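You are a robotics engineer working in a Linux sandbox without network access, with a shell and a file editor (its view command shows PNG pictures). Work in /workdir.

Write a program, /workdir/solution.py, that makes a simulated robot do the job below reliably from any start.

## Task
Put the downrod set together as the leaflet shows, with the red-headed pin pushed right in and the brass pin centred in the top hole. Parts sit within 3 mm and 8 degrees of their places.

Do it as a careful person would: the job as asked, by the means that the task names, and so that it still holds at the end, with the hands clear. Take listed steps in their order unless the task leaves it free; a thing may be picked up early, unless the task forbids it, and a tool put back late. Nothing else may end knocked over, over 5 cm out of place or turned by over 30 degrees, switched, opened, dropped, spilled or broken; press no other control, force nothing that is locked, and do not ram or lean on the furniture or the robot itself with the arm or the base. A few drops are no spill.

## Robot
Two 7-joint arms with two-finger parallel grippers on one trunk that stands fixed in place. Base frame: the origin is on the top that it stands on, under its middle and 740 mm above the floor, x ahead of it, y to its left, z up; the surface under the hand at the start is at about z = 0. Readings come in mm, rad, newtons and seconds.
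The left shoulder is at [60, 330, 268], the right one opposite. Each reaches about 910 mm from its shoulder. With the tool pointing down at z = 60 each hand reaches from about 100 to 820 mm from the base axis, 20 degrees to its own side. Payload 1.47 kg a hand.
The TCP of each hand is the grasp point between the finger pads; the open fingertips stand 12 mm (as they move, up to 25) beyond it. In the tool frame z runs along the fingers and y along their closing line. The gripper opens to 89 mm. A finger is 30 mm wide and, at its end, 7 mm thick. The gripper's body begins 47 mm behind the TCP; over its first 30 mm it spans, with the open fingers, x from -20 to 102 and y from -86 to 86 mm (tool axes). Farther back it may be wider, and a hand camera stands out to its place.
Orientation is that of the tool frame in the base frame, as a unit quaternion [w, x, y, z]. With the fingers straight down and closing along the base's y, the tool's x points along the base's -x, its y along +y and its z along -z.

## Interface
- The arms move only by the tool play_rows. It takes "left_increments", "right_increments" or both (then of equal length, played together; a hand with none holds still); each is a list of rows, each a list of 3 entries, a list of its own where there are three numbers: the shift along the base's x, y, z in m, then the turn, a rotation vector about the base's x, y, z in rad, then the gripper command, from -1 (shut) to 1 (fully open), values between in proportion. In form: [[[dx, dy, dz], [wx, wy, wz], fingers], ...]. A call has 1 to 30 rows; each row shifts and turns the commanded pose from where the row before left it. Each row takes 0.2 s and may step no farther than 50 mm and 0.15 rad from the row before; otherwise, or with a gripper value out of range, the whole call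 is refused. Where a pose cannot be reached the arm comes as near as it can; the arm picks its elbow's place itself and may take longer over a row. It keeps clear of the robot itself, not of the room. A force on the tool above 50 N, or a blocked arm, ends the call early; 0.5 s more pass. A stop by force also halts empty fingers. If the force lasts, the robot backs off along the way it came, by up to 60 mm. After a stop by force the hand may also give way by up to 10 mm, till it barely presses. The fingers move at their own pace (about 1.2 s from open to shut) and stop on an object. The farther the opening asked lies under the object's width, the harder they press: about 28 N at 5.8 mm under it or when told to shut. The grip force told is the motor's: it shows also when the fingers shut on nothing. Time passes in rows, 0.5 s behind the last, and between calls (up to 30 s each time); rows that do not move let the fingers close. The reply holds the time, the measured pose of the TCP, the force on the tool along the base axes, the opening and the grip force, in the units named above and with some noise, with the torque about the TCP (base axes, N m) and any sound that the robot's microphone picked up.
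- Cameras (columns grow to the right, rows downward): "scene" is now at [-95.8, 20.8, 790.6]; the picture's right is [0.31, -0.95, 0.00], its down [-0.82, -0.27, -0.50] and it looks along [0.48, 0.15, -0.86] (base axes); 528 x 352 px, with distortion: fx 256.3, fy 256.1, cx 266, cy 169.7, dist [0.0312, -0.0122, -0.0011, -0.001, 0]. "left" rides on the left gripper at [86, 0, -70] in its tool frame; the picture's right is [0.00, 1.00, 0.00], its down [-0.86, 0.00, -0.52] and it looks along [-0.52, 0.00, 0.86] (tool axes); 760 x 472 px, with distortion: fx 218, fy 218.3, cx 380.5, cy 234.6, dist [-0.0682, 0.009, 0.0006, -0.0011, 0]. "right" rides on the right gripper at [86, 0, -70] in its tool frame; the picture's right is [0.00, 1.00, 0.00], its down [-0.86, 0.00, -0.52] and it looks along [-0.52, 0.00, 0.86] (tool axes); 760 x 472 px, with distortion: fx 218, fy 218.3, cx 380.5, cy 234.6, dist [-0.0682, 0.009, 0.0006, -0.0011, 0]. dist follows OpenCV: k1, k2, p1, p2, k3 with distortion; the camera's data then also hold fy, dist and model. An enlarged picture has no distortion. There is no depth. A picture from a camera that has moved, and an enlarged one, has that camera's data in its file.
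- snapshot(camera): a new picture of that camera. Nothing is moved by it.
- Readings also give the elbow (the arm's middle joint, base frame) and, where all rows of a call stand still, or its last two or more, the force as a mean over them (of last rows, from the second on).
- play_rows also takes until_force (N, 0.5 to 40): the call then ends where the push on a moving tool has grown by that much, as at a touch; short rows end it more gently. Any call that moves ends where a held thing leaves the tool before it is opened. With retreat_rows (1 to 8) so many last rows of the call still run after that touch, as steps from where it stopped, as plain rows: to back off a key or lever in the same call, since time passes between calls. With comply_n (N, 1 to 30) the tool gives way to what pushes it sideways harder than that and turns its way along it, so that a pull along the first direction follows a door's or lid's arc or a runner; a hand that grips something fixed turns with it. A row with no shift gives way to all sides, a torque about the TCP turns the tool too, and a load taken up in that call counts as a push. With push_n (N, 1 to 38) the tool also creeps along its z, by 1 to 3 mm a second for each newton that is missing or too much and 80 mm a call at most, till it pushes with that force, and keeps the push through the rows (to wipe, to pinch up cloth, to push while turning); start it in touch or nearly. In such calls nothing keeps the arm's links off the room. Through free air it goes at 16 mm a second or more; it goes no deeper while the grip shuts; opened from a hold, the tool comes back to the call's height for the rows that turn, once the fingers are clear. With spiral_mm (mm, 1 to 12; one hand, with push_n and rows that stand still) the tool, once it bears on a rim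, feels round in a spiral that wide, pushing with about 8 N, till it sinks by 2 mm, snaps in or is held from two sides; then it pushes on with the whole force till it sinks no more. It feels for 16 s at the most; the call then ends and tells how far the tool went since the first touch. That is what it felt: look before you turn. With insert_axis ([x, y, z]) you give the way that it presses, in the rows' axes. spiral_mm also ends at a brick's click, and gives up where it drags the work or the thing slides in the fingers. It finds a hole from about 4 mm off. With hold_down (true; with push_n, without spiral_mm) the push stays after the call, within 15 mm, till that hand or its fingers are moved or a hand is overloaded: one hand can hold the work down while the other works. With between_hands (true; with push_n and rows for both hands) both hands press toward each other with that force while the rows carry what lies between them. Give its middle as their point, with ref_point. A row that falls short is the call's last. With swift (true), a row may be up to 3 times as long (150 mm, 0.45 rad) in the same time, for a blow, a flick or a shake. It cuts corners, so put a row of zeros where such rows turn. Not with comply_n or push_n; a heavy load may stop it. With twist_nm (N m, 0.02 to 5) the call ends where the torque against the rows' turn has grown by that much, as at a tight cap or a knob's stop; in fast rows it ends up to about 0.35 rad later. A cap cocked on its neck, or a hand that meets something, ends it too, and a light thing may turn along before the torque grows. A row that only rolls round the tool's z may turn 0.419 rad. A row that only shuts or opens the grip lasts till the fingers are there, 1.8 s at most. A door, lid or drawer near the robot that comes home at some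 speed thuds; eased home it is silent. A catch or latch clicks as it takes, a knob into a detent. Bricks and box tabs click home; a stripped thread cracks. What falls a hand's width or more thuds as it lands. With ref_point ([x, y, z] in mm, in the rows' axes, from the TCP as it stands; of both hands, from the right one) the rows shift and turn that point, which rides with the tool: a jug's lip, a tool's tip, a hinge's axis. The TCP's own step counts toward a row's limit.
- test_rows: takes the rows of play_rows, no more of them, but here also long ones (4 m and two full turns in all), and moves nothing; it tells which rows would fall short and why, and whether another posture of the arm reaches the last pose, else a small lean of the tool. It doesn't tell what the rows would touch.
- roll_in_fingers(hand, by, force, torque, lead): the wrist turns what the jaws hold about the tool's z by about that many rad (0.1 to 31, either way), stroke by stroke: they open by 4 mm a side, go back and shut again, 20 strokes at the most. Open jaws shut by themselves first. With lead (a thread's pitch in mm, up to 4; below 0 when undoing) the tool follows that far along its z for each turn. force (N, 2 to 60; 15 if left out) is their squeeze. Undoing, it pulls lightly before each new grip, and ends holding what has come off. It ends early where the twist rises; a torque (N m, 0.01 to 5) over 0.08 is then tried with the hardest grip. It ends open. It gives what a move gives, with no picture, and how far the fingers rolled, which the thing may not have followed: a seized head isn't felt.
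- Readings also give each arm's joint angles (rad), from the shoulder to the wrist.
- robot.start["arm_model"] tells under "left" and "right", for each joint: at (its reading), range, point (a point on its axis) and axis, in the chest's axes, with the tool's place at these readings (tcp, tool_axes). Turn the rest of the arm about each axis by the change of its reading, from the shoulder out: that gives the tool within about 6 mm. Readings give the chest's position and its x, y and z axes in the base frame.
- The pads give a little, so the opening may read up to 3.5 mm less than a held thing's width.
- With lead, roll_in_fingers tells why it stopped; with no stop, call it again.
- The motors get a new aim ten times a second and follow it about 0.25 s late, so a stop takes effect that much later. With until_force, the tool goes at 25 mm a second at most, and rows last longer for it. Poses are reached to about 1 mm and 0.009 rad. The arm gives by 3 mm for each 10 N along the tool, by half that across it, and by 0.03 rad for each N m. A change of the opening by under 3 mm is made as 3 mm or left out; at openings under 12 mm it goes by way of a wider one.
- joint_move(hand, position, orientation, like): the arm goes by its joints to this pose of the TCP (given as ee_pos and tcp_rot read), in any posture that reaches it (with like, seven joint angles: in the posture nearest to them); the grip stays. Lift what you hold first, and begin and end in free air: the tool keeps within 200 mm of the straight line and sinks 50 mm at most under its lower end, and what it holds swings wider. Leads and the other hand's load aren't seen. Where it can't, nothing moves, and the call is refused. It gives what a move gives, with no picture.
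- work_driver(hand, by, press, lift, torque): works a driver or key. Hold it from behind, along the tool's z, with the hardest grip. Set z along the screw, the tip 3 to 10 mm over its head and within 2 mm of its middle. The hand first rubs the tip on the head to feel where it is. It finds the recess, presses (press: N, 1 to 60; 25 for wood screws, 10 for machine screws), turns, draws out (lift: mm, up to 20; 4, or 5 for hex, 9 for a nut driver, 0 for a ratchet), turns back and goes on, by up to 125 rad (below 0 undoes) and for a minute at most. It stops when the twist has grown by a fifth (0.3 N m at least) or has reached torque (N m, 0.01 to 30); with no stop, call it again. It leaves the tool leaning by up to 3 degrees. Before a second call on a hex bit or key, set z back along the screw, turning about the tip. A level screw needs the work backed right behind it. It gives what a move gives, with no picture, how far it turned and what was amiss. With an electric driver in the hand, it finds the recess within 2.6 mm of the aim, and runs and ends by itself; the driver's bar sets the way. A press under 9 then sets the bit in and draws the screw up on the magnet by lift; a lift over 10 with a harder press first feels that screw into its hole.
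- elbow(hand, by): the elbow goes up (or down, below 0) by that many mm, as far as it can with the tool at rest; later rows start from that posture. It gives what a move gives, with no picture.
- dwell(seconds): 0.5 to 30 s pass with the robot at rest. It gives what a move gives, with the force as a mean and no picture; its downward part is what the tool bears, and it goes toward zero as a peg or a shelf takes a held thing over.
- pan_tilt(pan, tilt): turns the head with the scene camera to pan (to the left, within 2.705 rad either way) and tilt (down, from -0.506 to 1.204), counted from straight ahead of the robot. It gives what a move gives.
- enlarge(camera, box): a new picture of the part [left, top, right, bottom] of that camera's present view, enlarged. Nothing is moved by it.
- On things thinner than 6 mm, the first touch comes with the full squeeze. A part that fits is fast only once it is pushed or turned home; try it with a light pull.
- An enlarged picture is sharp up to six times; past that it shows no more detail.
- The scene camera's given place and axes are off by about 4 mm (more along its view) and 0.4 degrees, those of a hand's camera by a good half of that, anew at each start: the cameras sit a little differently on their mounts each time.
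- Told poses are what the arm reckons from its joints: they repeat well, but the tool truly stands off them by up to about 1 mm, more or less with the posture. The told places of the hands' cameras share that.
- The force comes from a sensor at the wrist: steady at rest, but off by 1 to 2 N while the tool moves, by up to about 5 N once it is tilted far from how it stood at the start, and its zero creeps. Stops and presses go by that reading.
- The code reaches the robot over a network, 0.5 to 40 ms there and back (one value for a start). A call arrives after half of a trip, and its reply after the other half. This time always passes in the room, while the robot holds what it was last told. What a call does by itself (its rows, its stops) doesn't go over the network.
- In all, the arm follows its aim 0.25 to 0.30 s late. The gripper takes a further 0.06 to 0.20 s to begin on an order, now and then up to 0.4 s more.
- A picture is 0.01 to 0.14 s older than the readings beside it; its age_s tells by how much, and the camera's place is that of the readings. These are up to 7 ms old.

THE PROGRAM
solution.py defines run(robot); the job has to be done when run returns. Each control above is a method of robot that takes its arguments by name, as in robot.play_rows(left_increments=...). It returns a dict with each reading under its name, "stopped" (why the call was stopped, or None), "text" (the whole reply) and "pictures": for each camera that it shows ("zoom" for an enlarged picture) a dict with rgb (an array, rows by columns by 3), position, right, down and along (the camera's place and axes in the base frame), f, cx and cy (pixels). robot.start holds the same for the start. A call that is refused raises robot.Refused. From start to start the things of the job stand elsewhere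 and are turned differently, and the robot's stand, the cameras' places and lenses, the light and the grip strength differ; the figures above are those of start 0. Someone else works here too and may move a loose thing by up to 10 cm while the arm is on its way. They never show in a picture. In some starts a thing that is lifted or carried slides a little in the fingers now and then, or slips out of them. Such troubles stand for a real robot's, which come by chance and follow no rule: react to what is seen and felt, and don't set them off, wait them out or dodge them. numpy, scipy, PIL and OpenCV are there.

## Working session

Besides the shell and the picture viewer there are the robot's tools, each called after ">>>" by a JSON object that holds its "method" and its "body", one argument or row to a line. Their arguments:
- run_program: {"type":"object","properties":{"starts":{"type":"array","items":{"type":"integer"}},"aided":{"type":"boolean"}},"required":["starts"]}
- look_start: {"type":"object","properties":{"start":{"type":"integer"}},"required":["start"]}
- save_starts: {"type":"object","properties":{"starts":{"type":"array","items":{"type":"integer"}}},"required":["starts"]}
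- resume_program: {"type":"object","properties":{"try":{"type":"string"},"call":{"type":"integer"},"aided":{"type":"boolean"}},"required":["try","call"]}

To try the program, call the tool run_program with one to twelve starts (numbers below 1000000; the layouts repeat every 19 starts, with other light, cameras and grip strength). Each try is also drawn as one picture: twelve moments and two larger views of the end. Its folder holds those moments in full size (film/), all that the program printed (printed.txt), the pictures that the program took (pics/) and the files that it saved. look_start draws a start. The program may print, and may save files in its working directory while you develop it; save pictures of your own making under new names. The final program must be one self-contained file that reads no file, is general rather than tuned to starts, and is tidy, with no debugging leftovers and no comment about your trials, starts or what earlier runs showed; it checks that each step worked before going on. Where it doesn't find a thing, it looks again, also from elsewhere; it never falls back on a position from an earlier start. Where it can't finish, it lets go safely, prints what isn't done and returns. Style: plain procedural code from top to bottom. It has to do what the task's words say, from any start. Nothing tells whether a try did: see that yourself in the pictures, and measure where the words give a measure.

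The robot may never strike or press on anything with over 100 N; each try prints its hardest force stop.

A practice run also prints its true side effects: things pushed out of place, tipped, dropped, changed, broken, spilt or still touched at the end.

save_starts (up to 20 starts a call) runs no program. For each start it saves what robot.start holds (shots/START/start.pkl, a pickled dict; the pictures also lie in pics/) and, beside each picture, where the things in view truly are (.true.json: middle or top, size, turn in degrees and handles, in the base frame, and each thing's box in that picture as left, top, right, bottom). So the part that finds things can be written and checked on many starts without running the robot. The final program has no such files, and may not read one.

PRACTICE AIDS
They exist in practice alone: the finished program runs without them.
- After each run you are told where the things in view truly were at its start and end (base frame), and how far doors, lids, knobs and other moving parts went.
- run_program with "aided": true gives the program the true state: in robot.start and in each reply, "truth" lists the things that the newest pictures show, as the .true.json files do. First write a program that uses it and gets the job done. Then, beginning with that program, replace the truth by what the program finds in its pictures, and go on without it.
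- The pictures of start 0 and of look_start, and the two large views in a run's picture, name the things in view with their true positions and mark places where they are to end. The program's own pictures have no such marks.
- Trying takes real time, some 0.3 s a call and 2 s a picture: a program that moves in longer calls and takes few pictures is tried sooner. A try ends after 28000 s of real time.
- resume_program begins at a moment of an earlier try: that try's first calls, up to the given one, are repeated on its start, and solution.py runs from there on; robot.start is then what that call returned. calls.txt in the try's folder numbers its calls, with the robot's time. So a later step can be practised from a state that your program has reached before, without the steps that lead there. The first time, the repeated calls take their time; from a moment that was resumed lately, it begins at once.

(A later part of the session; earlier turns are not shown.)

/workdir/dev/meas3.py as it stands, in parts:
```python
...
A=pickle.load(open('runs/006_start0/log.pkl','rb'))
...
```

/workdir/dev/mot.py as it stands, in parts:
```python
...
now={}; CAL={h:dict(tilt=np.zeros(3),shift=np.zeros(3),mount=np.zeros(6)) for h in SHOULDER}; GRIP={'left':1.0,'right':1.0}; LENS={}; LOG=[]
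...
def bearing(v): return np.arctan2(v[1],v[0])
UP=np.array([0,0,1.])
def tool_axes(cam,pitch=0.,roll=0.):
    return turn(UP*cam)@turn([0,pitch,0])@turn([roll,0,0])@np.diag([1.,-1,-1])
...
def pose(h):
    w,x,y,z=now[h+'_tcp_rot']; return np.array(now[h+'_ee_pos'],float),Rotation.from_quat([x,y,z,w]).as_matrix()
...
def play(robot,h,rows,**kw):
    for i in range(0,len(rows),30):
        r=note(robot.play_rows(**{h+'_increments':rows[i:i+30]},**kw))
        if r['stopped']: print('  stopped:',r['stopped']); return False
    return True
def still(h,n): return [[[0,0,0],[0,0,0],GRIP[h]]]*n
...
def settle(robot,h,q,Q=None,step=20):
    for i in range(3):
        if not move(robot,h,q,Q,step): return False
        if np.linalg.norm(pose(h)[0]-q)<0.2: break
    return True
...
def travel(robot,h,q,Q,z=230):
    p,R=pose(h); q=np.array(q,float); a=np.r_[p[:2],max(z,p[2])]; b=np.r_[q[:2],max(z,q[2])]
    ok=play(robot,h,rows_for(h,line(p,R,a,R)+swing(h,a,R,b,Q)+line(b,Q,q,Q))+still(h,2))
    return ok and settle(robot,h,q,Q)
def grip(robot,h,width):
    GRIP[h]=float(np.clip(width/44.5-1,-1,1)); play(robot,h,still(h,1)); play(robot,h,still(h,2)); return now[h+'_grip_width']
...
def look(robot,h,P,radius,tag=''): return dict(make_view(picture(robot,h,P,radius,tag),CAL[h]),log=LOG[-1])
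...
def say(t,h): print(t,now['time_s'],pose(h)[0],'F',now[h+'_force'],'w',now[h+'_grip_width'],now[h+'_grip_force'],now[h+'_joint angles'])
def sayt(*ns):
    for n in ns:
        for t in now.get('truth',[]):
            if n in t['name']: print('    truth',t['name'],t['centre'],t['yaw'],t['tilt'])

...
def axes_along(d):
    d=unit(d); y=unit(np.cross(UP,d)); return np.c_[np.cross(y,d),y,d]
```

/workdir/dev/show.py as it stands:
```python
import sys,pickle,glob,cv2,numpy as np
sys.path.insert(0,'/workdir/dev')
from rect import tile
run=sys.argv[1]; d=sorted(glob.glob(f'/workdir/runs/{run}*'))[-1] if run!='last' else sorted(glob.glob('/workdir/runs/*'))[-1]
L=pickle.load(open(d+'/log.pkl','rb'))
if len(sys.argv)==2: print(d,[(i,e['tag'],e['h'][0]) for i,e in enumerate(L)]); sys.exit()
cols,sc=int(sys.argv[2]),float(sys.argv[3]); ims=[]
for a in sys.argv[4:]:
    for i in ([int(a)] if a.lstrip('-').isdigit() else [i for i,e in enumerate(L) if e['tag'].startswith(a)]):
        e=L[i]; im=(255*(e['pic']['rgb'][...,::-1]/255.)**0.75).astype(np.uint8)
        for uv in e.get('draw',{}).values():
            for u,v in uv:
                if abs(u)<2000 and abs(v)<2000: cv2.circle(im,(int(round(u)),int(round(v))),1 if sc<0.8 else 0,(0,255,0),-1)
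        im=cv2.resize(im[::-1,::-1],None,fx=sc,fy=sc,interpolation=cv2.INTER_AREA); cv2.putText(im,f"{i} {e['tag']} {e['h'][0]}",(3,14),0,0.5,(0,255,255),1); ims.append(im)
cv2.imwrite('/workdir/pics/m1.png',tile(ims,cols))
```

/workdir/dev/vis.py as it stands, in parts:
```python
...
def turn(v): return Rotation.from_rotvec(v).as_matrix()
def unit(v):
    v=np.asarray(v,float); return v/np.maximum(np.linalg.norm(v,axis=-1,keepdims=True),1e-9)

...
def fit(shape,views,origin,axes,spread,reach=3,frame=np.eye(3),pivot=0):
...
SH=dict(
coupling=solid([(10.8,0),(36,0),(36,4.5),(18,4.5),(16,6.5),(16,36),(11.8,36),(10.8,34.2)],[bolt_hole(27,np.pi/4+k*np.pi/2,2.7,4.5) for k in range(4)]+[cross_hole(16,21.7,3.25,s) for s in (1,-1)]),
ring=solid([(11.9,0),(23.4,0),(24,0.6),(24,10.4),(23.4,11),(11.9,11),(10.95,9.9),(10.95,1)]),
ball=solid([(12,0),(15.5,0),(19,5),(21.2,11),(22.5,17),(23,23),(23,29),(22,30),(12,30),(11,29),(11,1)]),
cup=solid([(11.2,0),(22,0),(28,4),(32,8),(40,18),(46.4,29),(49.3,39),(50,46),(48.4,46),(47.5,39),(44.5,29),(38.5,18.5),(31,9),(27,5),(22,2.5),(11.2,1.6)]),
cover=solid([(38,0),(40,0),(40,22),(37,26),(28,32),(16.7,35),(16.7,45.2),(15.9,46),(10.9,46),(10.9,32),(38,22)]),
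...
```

>>> {"method": "run_program", "body": {
  "starts": [0],
  "aided": true
}}

```text
start 0: the program ran to its end; ended at 110 s after 77 calls; force stops 0; side effects: dr lock is still touched; picture: runs/009_start0/film.png
truly, at the start (base frame, mm): motor coupling middle [408.0, 221.0, 18.0], turned -171.0 degrees; short downrod middle [370.0, 405.0, 73.0], turned -60.0 degrees; red-headed pin middle [428.0, 70.0, 5.0], turned -121.0 degrees; coupling cover middle [204.0, 430.0, 23.0], turned 135.0 degrees; trim ring middle [300.0, 315.0, 6.0], turned 62.0 degrees; ceiling cup middle [410.0, -83.0, 23.0], turned -43.0 degrees; hanger ball middle [190.0, 142.0, 15.0], turned -90.0 degrees; brass pin middle [302.0, 55.0, 6.0], turned -131.0 degrees; downrod leaflet middle [613.0, 196.0, 133.0], turned -93.0 degrees
truly, at the end (base frame, mm): motor coupling middle [321.0, 170.0, 18.0], turned -179.0 degrees; short downrod middle [321.0, 170.0, 78.0], turned 1.0 degrees; red-headed pin middle [429.0, 69.0, 56.0], turned -121.0 degrees; coupling cover middle [204.0, 430.0, 23.0], turned 135.0 degrees; trim ring middle [300.0, 315.0, 6.0], turned 62.0 degrees; ceiling cup middle [410.0, -83.0, 23.0], turned -43.0 degrees; hanger ball middle [190.0, 142.0, 15.0], turned -90.0 degrees; brass pin middle [302.0, 55.0, 6.0], turned -131.0 degrees; downrod leaflet middle [613.0, 196.0, 133.0], turned -93.0 degrees
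coupling [320.84 170.36  -0.01] 0.5411157752473504 0.6347010990100653
rod [369.89 405.28 144.85] [ 0.   -0.01  1.  ] 119.92651590706453 0.801969531045366 1.8447012736899766
coupling [320.91 170.01   0.05] 0.6036415697270285 0.6376512419166397
rod in hand [320.15 170.11  45.66] [321.51 169.41  45.29] [-0.  0.  1.] -179.32189273624056 0.8093972133203705
  stopped: stopped in row 1 (left hand): the force on the tool changed by as much as was asked; the commanded pose now lies on the row's line, as far along as the tool got
rod down 66.2 [320.1 170.  141.6] F [-0.4, 0.2, 0.5] w 20.9 27.4 [0.295, -0.468, 0.26, 2.738, 0.159, 0.857, 0.435]
    truth motor coupling [321.0, 170.0, 18.0] -179.0 0
    truth short downrod [321.0, 170.0, 78.0] 1.0 0
coupling [320.83 170.09   0.04] 0.5734151248157369 0.664396497302814
rod [320.09 169.72   4.41] [0. 0. 1.] 0.9796135517497593 0.7580351318412768
    truth motor coupling [321.0, 170.0, 18.0] -179.0 0
    truth short downrod [321.0, 170.0, 78.0] 1.0 0
red [441.73  90.68   1.84] [-0.51 -0.85  0.11] [419.72  54.05   6.62] 0.6732708524193551
at red 106.6 [414.   45.9  26.8] F [-0.3, 0.2, 0.1] w 30.0 0.1 [0.773, 0.463, 0.044, 2.059, -0.045, 0.618, -0.176]
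gripped 108.9 [414.   45.8  26.7] F [-0.3, 0.2, 0.1] w 12.7 27.9 [0.773, 0.463, 0.044, 2.059, -0.045, 0.618, -0.176]
lifted 110.3 [414.3  45.5  77.1] F [-0.3, 0.1, 0.1] w 12.7 27.7 [0.761, 0.356, 0.056, 2.044, -0.033, 0.74, -0.188]
in hand [52.67  0.33 25.03] [-0.99  0.   -0.11] [52.85  0.19 24.89] [-0.99 -0.   -0.12] 0.5844734311750373
```

```bash
cd /workdir; d=$(ls -d runs/* | tail -1); tail -1 $d/calls.txt; python3 dev/show.py last 3 0.65 2 3 4 5 6 7
```

```text
77 110.3 s enlarge
```

View /workdir/pics/m1.png

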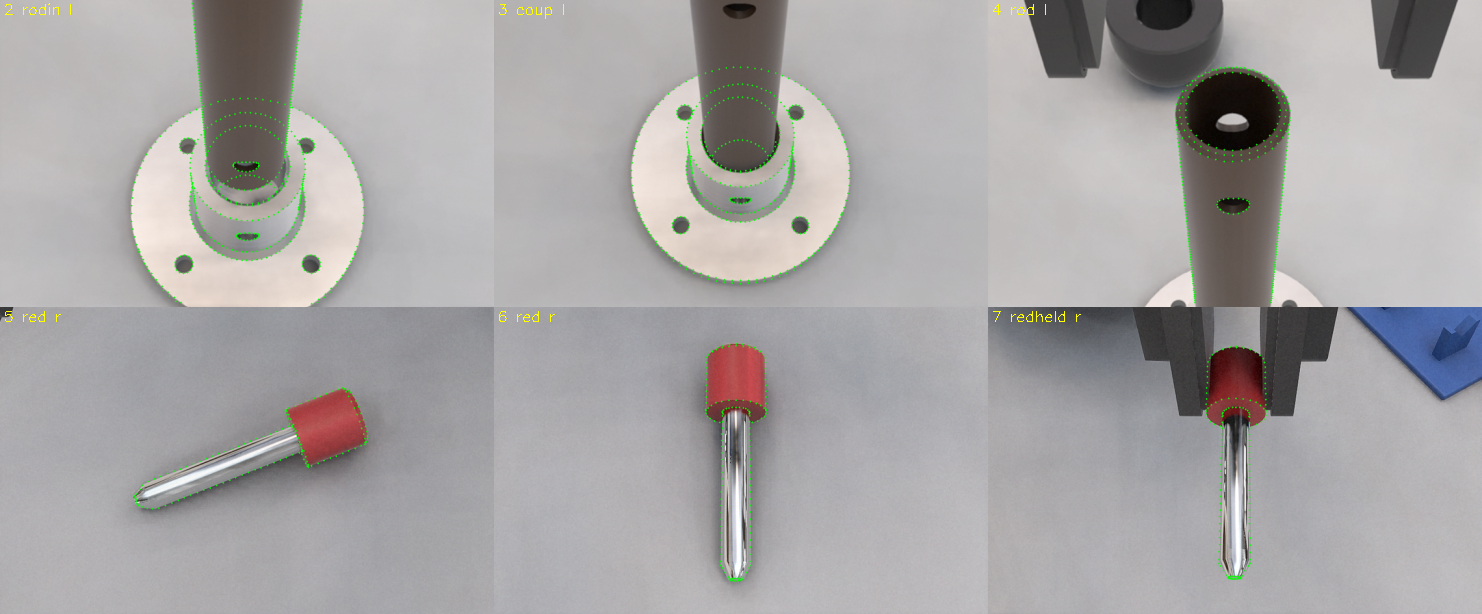

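```bash
cd /workdir; cat >> dev/mot.py <<'EOF'
def align(u,v):
    w=np.cross(unit(u),unit(v)); return turn(unit(w)*np.arctan2(np.linalg.norm(w),unit(u)@unit(v)))
def register(shape,v,o,M,spread=(1,1,1,0,0,0.02)):
    o2,M2,s=fit(shape,[v],o,M,spread,2); 
    v['eye']=o+M@M2.T@(v['eye']-o2); v['axes']=M@M2.T@v['axes']; return o2-o,np.degrees(bearing(M2[:,0])),s
EOF
cat > dev/t2.py <<'EOF'
def go(robot):
    GRIP['right']=-1; h='right'; g='left'
    W=np.array([320.83,170.09,0]); WM=turn(UP*np.radians(0.57)); d=WM[:,0]; H=W+21.7*UP-16*d
    lo=np.array([52.85,0.19,24.89]); lM=axes_along([-0.993,0,-0.115])
    Rn=tool_axes(0,0,np.radians(48)); R=align(Rn@lM[:,2],-d)@Rn
    travel(robot,h,H-30*d-R@lo,R,200); say('staged',h)
    grip(robot,g,40); travel(robot,g,W+UP*(150+25-20),tool_axes(np.pi/2),230); say('left at',g); grip(robot,g,0); say('hold',g)
    for i in range(4): play(robot,g,[[[0,0,-0.001],[0,0,0],-1]]+still(g,2)); say('press',g)
    settle(robot,h,H-4*d-R@lo,R); say('pre',h)
    for i in range(2):
        a=look(robot,h,H-8*d,45,'own'); b=look(robot,g,H-8*d,45,'obs')
        for v in (a,b): print('reg',register(SH['coupling'],v,W,WM))
        o,M,s=fit(SH['red'],[a,b],a['tcp']+a['tool']@lo,a['tool']@lM,[1,1,1,0.02,0.02,0],2,frame=a['tool']@lM,pivot=43); print('pin',o-H,M[:,2],s)
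        p,R=pose(h); A=align(M[:,2],-d); settle(robot,h,H-4*d+A@(p-o),A@R); say('corrected',h)
    for i in range(21):
        ok=play(robot,h,[[(d*0.002).tolist(),[0,0,0],-1]]+still(h,2)); print(i,pose(h)[0],now['right_force'],now['left_force'],now['text'][now['text'].find('sound'):][:60] if 'sound' in now['text'] else '')
        if not ok or np.linalg.norm(now['right_force'])>30: break
    a=look(robot,h,H-8*d,45,'own'); b=look(robot,g,H-8*d,45,'obs'); sayt('motor','short','red'); robot.snapshot(camera='scene')
EOF
cat dev/vis.py dev/mot.py dev/t2.py > solution.py
```

```text
(no output)
```

>>> {"method": "resume_program", "body": {
  "try": "009_start0",
  "call": 76,
  "aided": true
}}

```text
start 0: the program ran to its end; ended at 171 s after 53 calls; force stops 0; side effects: dr tube is still touched; dr lock is still touched; picture: runs/010_start0/film.png
truly, at the start (base frame, mm): motor coupling middle [408.0, 221.0, 18.0], turned -171.0 degrees; short downrod middle [370.0, 405.0, 73.0], turned -60.0 degrees; red-headed pin middle [428.0, 70.0, 5.0], turned -121.0 degrees; coupling cover middle [204.0, 430.0, 23.0], turned 135.0 degrees; trim ring middle [300.0, 315.0, 6.0], turned 62.0 degrees; ceiling cup middle [410.0, -83.0, 23.0], turned -43.0 degrees; hanger ball middle [190.0, 142.0, 15.0], turned -90.0 degrees; brass pin middle [302.0, 55.0, 6.0], turned -131.0 degrees; downrod leaflet middle [613.0, 196.0, 133.0], turned -93.0 degrees
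truly, at the end (base frame, mm): motor coupling middle [321.0, 170.0, 18.0], turned -179.0 degrees; short downrod middle [322.0, 170.0, 78.0], turned 1.0 degrees; red-headed pin middle [316.0, 170.0, 22.0], turned -179.0 degrees; coupling cover middle [204.0, 430.0, 23.0], turned 135.0 degrees; trim ring middle [300.0, 315.0, 6.0], turned 62.0 degrees; ceiling cup middle [410.0, -83.0, 23.0], turned -43.0 degrees; hanger ball middle [163.0, 125.0, 15.0], turned -97.0 degrees; brass pin middle [302.0, 55.0, 6.0], turned -131.0 degrees; downrod leaflet middle [613.0, 196.0, 133.0], turned -93.0 degrees
-0.564, 0.609, 2.69, 0.384, 0.972, 1.81]
press 134.0 [321.4 170.  155.6] F [-1.6, -0.3, 6.6] w 20.9 27.4 [-0.072, -0.564, 0.607, 2.691, 0.384, 0.97, 1.806]
press 135.2 [321.6 169.6 155.3] F [-1.6, 0.5, 8.5] w 20.9 27.6 [-0.072, -0.562, 0.609, 2.69, 0.384, 0.969, 1.81]
pre 138.9 [245.4 156.   34.6] F [0.3, -0.4, 0.4] w 12.7 27.9 [1.042, 0.38, 0.138, 2.278, 2.704, 0.368, -1.475]
reg (array([ 0.29,  0.32, -0.05]), np.float64(0.29110218358264267), np.float64(0.6452059124432934))
reg (array([ 0.15, -0.2 ,  0.21]), np.float64(0.5734735992621437), np.float64(0.6049427284234549))
pin [-4.54 -0.12  0.76] [-1.   -0.01 -0.  ] 0.5979267370056971
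corrected 142.6 [246.1 155.7  33.5] F [0.4, -0.4, 0.4] w 12.7 27.6 [1.037, 0.384, 0.14, 2.279, 2.693, 0.374, -1.464]
reg (array([ 0.52,  0.44, -0.06]), np.float64(0.3262501058275799), np.float64(0.6430689618316694))
reg (array([ 0.11, -0.2 ,  0.16]), np.float64(0.5607906923490671), np.float64(0.604064635228884))
pin [-4.03 -0.29 -0.64] [-1.   -0.01  0.  ] 0.5935023606190238
corrected 146.3 [246.9 155.3  34.3] F [0.5, -0.4, 0.3] w 12.7 27.7 [1.04, 0.38, 0.133, 2.283, 2.702, 0.379, -1.478]
0 [248.9 156.   34.4] [0.2, -0.6, 0.2] [-1.3, 0.6, 8.3] 
1 [250.9 155.5  34.4] [0.3, -0.5, 0.3] [-1.4, 0.6, 8.4] 
2 [252.4 155.2  34. ] [0.4, 0.1, 0.3] [-1.2, 0.6, 8.3] 
3 [254.9 155.8  33.9] [0.4, -0.3, 0.0] [-1.2, 0.4, 8.3] 
4 [256.6 156.   34. ] [0.4, -0.4, 0.2] [-1.2, 0.6, 8.3] 
5 [258.7 155.9  34. ] [0.3, -0.1, 0.3] [-1.2, 0.4, 8.3] 
6 [261.  155.7  34. ] [0.2, -0.5, 0.1] [-1.2, 0.5, 8.1] 
7 [263.  155.6  33.9] [0.5, -0.2, 0.5] [-1.1, 0.4, 8.2] 
8 [265.  155.9  33.9] [0.4, -0.5, 0.3] [-1.1, 0.3, 8.1] 
9 [266.9 155.5  34.1] [0.6, 0.0, 0.3] [-0.9, 0.3, 8.2] 
10 [268.8 155.7  33.6] [0.6, -0.2, 0.3] [-0.9, 0.2, 8.1] 
11 [270.1 155.7  33.7] [0.4, 0.1, 0.2] [-1.0, 0.4, 8.1] 
12 [272.4 155.7  33.9] [0.7, 0.7, 0.3] [-1.0, 0.3, 8.1] 
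13 [274.8 155.4  33.7] [0.0, 0.8, 0.3] [-0.8, 0.3, 8.1] 
14 [276.5 155.5  34. ] [0.1, 0.2, 0.2] [-1.0, 0.2, 8.0] 
15 [278.7 155.7  34.2] [0.6, 0.5, 0.1] [-0.8, 0.2, 8.1] 
16 [280.8 155.8  33.7] [0.4, -0.3, 0.6] [-0.8, 0.1, 8.0] 
17 [282.9 155.9  33.8] [0.3, -0.1, 0.3] [-0.8, 0.2, 7.9] 
18 [284.6 155.9  34.1] [0.8, -0.5, 0.2] [-0.8, 0.1, 8.0] 
19 [286.2 155.7  34.2] [-1.1, -0.6, 0.4] [-0.6, 0.2, 8.0] 
20 [286.4 155.6  34.2] [-3.1, -0.8, 0.8] [-0.6, 0.3, 7.9] 
    truth motor coupling [321.0, 170.0, 18.0] -179.0 0
    truth short downrod [322.0, 170.0, 78.0] 1.0 0
    truth red-headed pin [316.0, 170.0, 22.0] -179.0 60
```

```bash
cd /workdir; d=$(ls -d runs/* | tail -1); head -20 $d/printed.txt; tail -1 $d/calls.txt; python3 dev/show.py last 3 0.65 0 2 4 1 3 5
```

```text
staged 118.8 [219.4 155.   34.9] F [0.4, -0.5, 0.3] w 12.7 27.6 [1.094, 0.358, 0.133, 2.313, 2.81, 0.374, -1.538]
left at 128.2 [320.  170.3 155.2] F [-0.1, -0.1, -0.1] w 40.0 0.0 [-0.066, -0.571, 0.604, 2.697, 0.389, 0.969, 1.801]
hold 130.5 [320.4 169.9 155.3] F [0.0, -0.4, 0.1] w 20.9 28.0 [-0.068, -0.569, 0.607, 2.695, 0.387, 0.97, 1.808]
press 131.7 [320.9 169.9 155.6] F [-0.3, -0.2, 2.3] w 20.9 27.5 [-0.07, -0.565, 0.609, 2.693, 0.386, 0.97, 1.808]
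press 132.8 [321.1 169.7 155.6] F [-1.2, 0.2, 4.7] w 20.9 27.7 [-0.072, -0.564, 0.609, 2.69, 0.384, 0.972, 1.81]
press 134.0 [321.4 170.  155.6] F [-1.6, -0.3, 6.6] w 20.9 27.4 [-0.072, -0.564, 0.607, 2.691, 0.384, 0.97, 1.806]
press 135.2 [321.6 169.6 155.3] F [-1.6, 0.5, 8.5] w 20.9 27.6 [-0.072, -0.562, 0.609, 2.69, 0.384, 0.969, 1.81]
pre 138.9 [245.4 156.   34.6] F [0.3, -0.4, 0.4] w 12.7 27.9 [1.042, 0.38, 0.138, 2.278, 2.704, 0.368, -1.475]
reg (array([ 0.29,  0.32, -0.05]), np.float64(0.29110218358264267), np.float64(0.6452059124432934))
reg (array([ 0.15, -0.2 ,  0.21]), np.float64(0.5734735992621437), np.float64(0.6049427284234549))
pin [-4.54 -0.12  0.76] [-1.   -0.01 -0.  ] 0.5979267370056971
corrected 142.6 [246.1 155.7  33.5] F [0.4, -0.4, 0.4] w 12.7 27.6 [1.037, 0.384, 0.14, 2.279, 2.693, 0.374, -1.464]
reg (array([ 0.52,  0.44, -0.06]), np.float64(0.3262501058275799), np.float64(0.6430689618316694))
reg (array([ 0.11, -0.2 ,  0.16]), np.float64(0.5607906923490671), np.float64(0.604064635228884))
pin [-4.03 -0.29 -0.64] [-1.   -0.01  0.  ] 0.5935023606190238
corrected 146.3 [246.9 155.3  34.3] F [0.5, -0.4, 0.3] w 12.7 27.7 [1.04, 0.38, 0.133, 2.283, 2.702, 0.379, -1.478]
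0 [248.9 156.   34.4] [0.2, -0.6, 0.2] [-1.3, 0.6, 8.3] 
1 [250.9 155.5  34.4] [0.3, -0.5, 0.3] [-1.4, 0.6, 8.4] 
2 [252.4 155.2  34. ] [0.4, 0.1, 0.3] [-1.2, 0.6, 8.3] 
3 [254.9 155.8  33.9] [0.4, -0.3, 0.0] [-1.2, 0.4, 8.3] 
129 170.8 s snapshot
```

View /workdir/pics/m1.png

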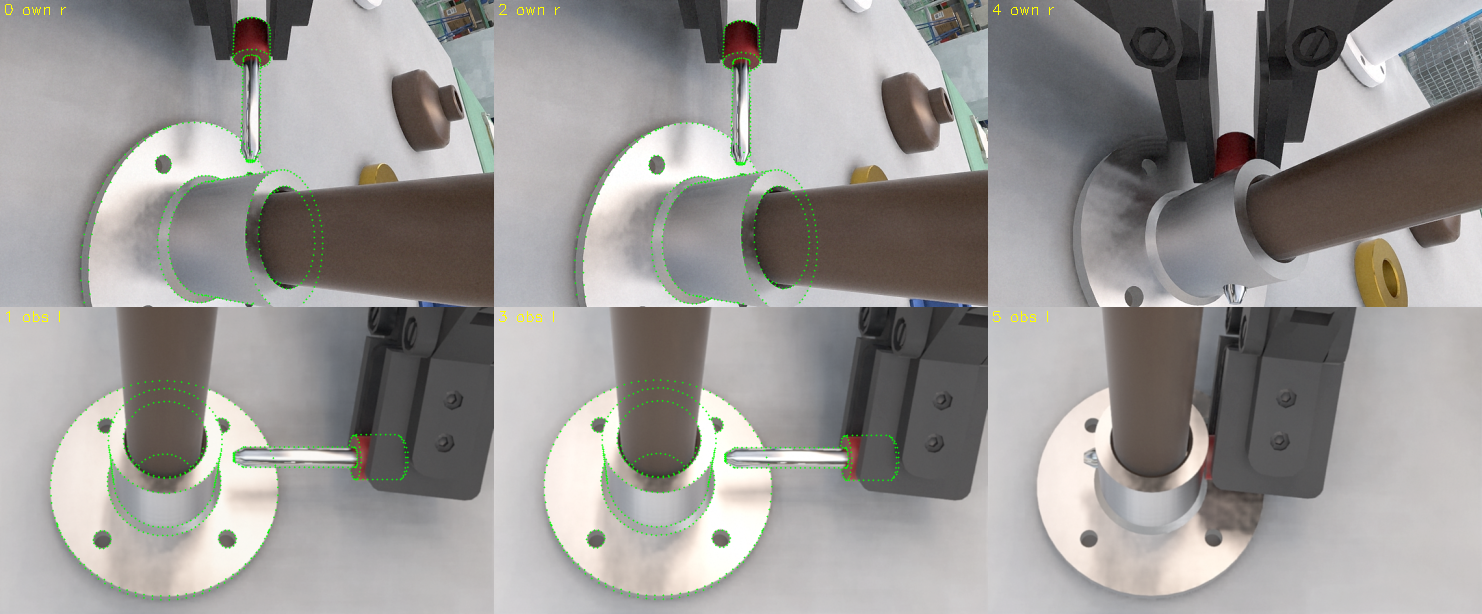

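```bash
cd /workdir; ls; ls dev runs; cat dev/vis.py
```

```text
dev
pics
runs
shots
solution.py
start0
dev:
base.py
meas.py
meas2.py
meas3.py
mont.py
mot.py
rect.py
shapes0.py
show.py
t2.py
t_rod.py
vis.py

runs:
002_start0
003_start0
004_start0
005_start0
006_start0
007_start0
008_start0
009_start0
010_start0
import numpy as np, cv2
from scipy.optimize import least_squares
from scipy.spatial.transform import Rotation

def turn(v): return Rotation.from_rotvec(v).as_matrix()
def unit(v):
    v=np.asarray(v,float); return v/np.maximum(np.linalg.norm(v,axis=-1,keepdims=True),1e-9)

def solid(profile, marks=()):
    profile=np.array(profile,float)
    low=profile[:,1].min()
    mask=np.zeros((int(np.ptp(profile[:,1])*5)+8,int(profile[:,0].max()*5)+8),np.uint8)
    cv2.fillPoly(mask,[np.round(((profile-[0,low])*5+[0,3])*16).astype(np.int32)],1,shift=4)
    mask=cv2.erode(mask,np.ones((5,5),np.uint8))
    return dict(profile=profile,low=low,mask=mask>0,marks=marks,size=np.hypot(2*profile[:,0].max(),np.ptp(profile[:,1])))

def hidden(shape,points,eye):
    steps=np.arange(0.6,shape['size'],0.6)
    ray=points[:,None]+unit(eye-points)[:,None]*steps[:,None]
    mask=shape['mask']
    r=np.clip(np.round(np.hypot(ray[...,0],ray[...,1])*5).astype(int),0,mask.shape[1]-1)
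    z=np.clip(np.round((ray[...,2]-shape['low'])*5+3).astype(int),0,mask.shape[0]-1)
    return mask[z,r].any(1)

def outline(shape,eye,gap=1.5):
    a=shape['profile']; d=np.roll(a,-1,0)-a
    n=unit(d[:,::-1]*[1,-1])
    rho,az=np.hypot(eye[0],eye[1]),np.arctan2(eye[1],eye[0])
    P,T,K=[],[],[]
    for i,(r,z) in enumerate(a):
        if r>0:
            t=np.linspace(0,2*np.pi,int(np.clip(2*np.pi*r/gap,24,90)),endpoint=False)
            face=[m[0]*(rho*np.cos(t)-r)+m[1]*(eye[2]-z)>0 for m in (n[i-1],n[i])]
            t=az+t[(face[0]|face[1]) if n[i-1]@n[i]<0.8 else face[0]!=face[1]]
            P.append(np.c_[r*np.cos(t),r*np.sin(t),z+0*t]); T.append(np.c_[-np.sin(t),np.cos(t),0*t]); K+= [i]*len(t)
        c=n[i,0]*r-n[i,1]*(eye[2]-z)
        if n[i,0]>0 and abs(c)<n[i,0]*rho:
            count=int(np.ceil(np.linalg.norm(d[i])/gap))
            rz=a[i]+d[i]*(np.arange(count)[:,None]+0.5)/count
            for t in az+np.array([1,-1])*np.arccos(c/(n[i,0]*rho)):
                e=np.array([[np.cos(t),np.sin(t),0],[0,0,1]])
                P.append(rz@e); T.append(np.tile(unit(d[i])@e,(count,1))); K+=[100+i]*count
    for j,m in enumerate(shape['marks']):
        f=facing(m,eye); P.append(m[f]); T.append(unit(np.roll(m,-1,0)-np.roll(m,1,0))[f]); K+=[200+j]*f.sum()
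    P,T,K=np.vstack(P),np.vstack(T),np.array(K)
    seen=~hidden(shape,P,eye)
    return P[seen],T[seen],K[seen]

def project(view,points):
    q=(np.asarray(points,float)-view['eye'])@view['axes']
    depth=np.maximum(q[...,2],1.0)
    x,y=q[...,0]/depth,q[...,1]/depth
    k1,k2,p1,p2=view['dist'][:4]
    r2=np.minimum(x*x+y*y,9.0); k=1+k1*r2+k2*r2*r2
    return np.stack([view['f']*(x*k+2*p1*x*y+p2*(r2+2*x*x))+view['cx'],view['fy']*(y*k+p1*(r2+2*y*y)+2*p2*x*y)+view['cy']],-1)

def sample(image,uv):
    flat=np.ascontiguousarray(uv.reshape(-1,uv.shape[-2],2),np.float32)
    out=cv2.remap(image,flat,None,cv2.INTER_LINEAR,borderMode=cv2.BORDER_CONSTANT)
    return out.reshape(uv.shape[:-1]+image.shape[2:])

def edges(view,blur,uv,normal):
    if blur not in view:
        im=cv2.GaussianBlur(np.sqrt(view['rgb'].astype(np.float32)+12),(0,0),blur)
        gx,gy=cv2.Sobel(im,-1,1,0)*blur/8,cv2.Sobel(im,-1,0,1)*blur/8
        view[blur]=np.dstack([(gx*gx).mean(2),(gx*gy).mean(2),(gy*gy).mean(2)])
    j=sample(view[blur],uv); nx,ny=normal[...,0],normal[...,1]
    across=j[...,0]*nx*nx+2*j[...,1]*nx*ny+j[...,2]*ny*ny
    return np.sqrt(np.maximum(3*across-2*(j[...,0]+j[...,2]),0))

def soft(e): return e/(e+0.15)

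def match(shape,view,origin,axes,reach):
    local,tangent,K=outline(shape,(view['eye']-origin)@axes)
    uv=project(view,origin+local@axes.T)
    normal=unit(project(view,origin+(local+0.2*tangent)@axes.T)-uv)[:,::-1]*[1,-1]
    keep=(np.abs(uv-[380,236])<[376,232]).all(1)
    if keep.sum()<8: keep[:]=True
    local,uv,normal,K=local[keep],uv[keep],normal[keep],K[keep]
    px=view['f']/np.linalg.norm(view['eye']-origin-axes@local.mean(0))
    shift=np.zeros(2); span=max(reach*px,2.0)
    for blur in (4.0,2.0,1.0):
        if blur>1 and span<5*blur: continue
        line=np.arange(-span,span+0.01,0.7*blur if blur==1 else blur)
        grid=shift+np.stack(np.meshgrid(line,line),-1).reshape(-1,2)
        score=soft(edges(view,blur,uv+grid[:,None],normal)).mean(1)
        shift=grid[score.argmax()]; span=min(span,2.5*blur)
    t=np.arange(-3,3.01,0.5)
    e=edges(view,1.0,uv+shift+t[:,None,None]*normal,normal)
    peak=(e[1:-1]>=e[:-2])&(e[1:-1]>e[2:])
    k=(peak*soft(e[1:-1])*np.exp(-t[1:-1,None]**2/8)).argmax(0)+1; i=np.arange(len(uv))
    lo,mid,hi=e[k-1,i],e[k,i],e[k+1,i]
    off=t[k]+0.25*np.clip((hi-lo)/np.maximum(2*mid-lo-hi,1e-6),-1,1)
    weight=soft(mid)*peak[k-1,i]
    return dict(view=view,local=local,normal=normal,target=uv+shift+off[:,None]*normal,weight=weight,score=score.max(),K=K)

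def misfit(m,view,origin,axes):
    return ((project(view,origin+m['local']@axes.T)-m['target'])*m['normal']).sum(1)*m['weight']

def draw(shape,view,origin,axes,sc=1,im=None):
    local,_,_=outline(shape,(view['eye']-origin)@axes)
    uv=project(view,origin+local@axes.T)
    if im is None:
        im=cv2.resize((255*(view['rgb'][...,::-1]/255.)**0.7).astype(np.uint8),None,fx=sc,fy=sc,interpolation=cv2.INTER_CUBIC)
    for u,v in (uv+0.5)*sc-0.5: cv2.circle(im,(int(round(u)),int(round(v))),1 if sc>1 else 0,(0,255,0),-1)
    return im,uv
CAM_AXES=turn([0,-0.5434,0])@np.array([[0.,-1,0],[1,0,0],[0,0,1]])
CAM_AT=np.array([85.7,0,-70.4])
def make_view(pic,cal):
    tool=turn(cal['tilt'])@Rotation.from_matrix(np.stack([pic[k] for k in('right','down','along')],1)).as_matrix()@CAM_AXES.T
    v=dict(rgb=pic['rgb'],f=pic['f'],fy=pic.get('fy',pic['f']),cx=pic['cx'],cy=pic['cy'],dist=pic.get('dist',np.zeros(5)),tool=tool,tcp=pic['position']+cal['shift']-tool@CAM_AT)
    return mounted(v,cal['mount'])
def mounted(v,mount):
    v.update(eye=v['tcp']+v['tool']@(CAM_AT+mount[:3]),axes=v['tool']@turn(mount[3:])@CAM_AXES); return v
def cross_hole(R,z,r,side):
    t=np.linspace(0,2*np.pi,20,endpoint=False); y=r*np.cos(t)
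    return np.c_[side*np.sqrt(R*R-y*y),y,z+r*np.sin(t)]
def bolt_hole(R,a,r,z):
    t=np.linspace(0,2*np.pi,14,endpoint=False)
    return np.c_[R*np.cos(a)+r*np.cos(t),R*np.sin(a)+r*np.sin(t),z+0*t]
def fit(shape,views,origin,axes,spread,reach=3,frame=np.eye(3),pivot=0):
    spread=np.array(spread,float); free=spread>0; x=np.zeros(free.sum()); origin=np.array(origin,float)
    def place(x):
        d=np.zeros(6); d[free]=x*spread[free]; M=turn(frame@d[3:])@axes
        return origin+frame@d[:3]+(axes-M)[:,2]*pivot,M
    for r in (reach,reach/2,min(reach/4,0.5),0):
        found=[match(shape,v,*place(x),r) for v in views]
        x=least_squares(lambda x:np.hstack([0.5*misfit(m,m['view'],*place(x)) for m in found]+[x]),x,loss='soft_l1',f_scale=0.5,max_nfev=10).x
    for m in found:
        if 'log' in m['view']: m['view']['log'].setdefault('draw',{})[id(shape)]=project(m['view'],place(x)[0]+m['local']@place(x)[1].T)
    return (*place(x),np.mean([m['score'] for m in found]))
def facing(P,eye): return (np.hypot(P[:,0],P[:,1])>20)|((unit(P[:,:2])*unit(eye[:2]-P[:,:2])).sum(1)>0.4)
def spin(shape,view,origin,axes):
    yaws=np.radians(np.arange(0,180,1.0)); P=np.vstack(shape['marks']); T=np.vstack([unit(np.roll(m,-1,0)-np.roll(m,1,0)) for m in shape['marks']])
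    score=[]
    for a in yaws:
        M=axes@turn([0,0,a]); eye=(view['eye']-origin)@M; seen=~hidden(shape,P,eye)&facing(P,eye)
        uv=project(view,origin+P@M.T); n=unit(project(view,origin+(P+0.2*T)@M.T)-uv)[:,::-1]*[1,-1]
        score.append(((soft(edges(view,1.0,uv,n))-0.35)*seen).sum())
    return axes@turn([0,0,yaws[np.argmax(score)]]),max(score)
SH=dict(
coupling=solid([(10.8,0),(36,0),(36,4.5),(18,4.5),(16,6.5),(16,36),(11.8,36),(10.8,34.2)],[bolt_hole(27,np.pi/4+k*np.pi/2,2.7,4.5) for k in range(4)]+[cross_hole(16,21.7,3.25,s) for s in (1,-1)]),
ring=solid([(11.9,0),(23.4,0),(24,0.6),(24,10.4),(23.4,11),(11.9,11),(10.95,9.9),(10.95,1)]),
ball=solid([(12,0),(15.5,0),(19,5),(21.2,11),(22.5,17),(23,23),(23,29),(22,30),(12,30),(11,29),(11,1)]),
cup=solid([(11.2,0),(22,0),(28,4),(32,8),(40,18),(46.4,29),(49.3,39),(50,46),(48.4,46),(47.5,39),(44.5,29),(38.5,18.5),(31,9),(27,5),(22,2.5),(11.2,1.6)]),
cover=solid([(38,0),(40,0),(40,22),(37,26),(28,32),(16.7,35),(16.7,45.2),(15.9,46),(10.9,46),(10.9,32),(38,22)]),
rod=solid([(8.6,0),(9.7,0),(10.5,0.8),(10.5,144.2),(9.7,145),(8.6,145)],[cross_hole(10.5,z,3.2,s) for s in (1,-1) for z in (17,127.4)]),
red=solid([(0,0),(1.2,0),(3,2.8),(3,36),(6.6,36),(6.6,49),(5.7,50),(0,50)]),
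brass=solid([(0,0),(1.2,0),(3,2.8),(3,39.2),(1.2,42),(0,42)]),
)
```

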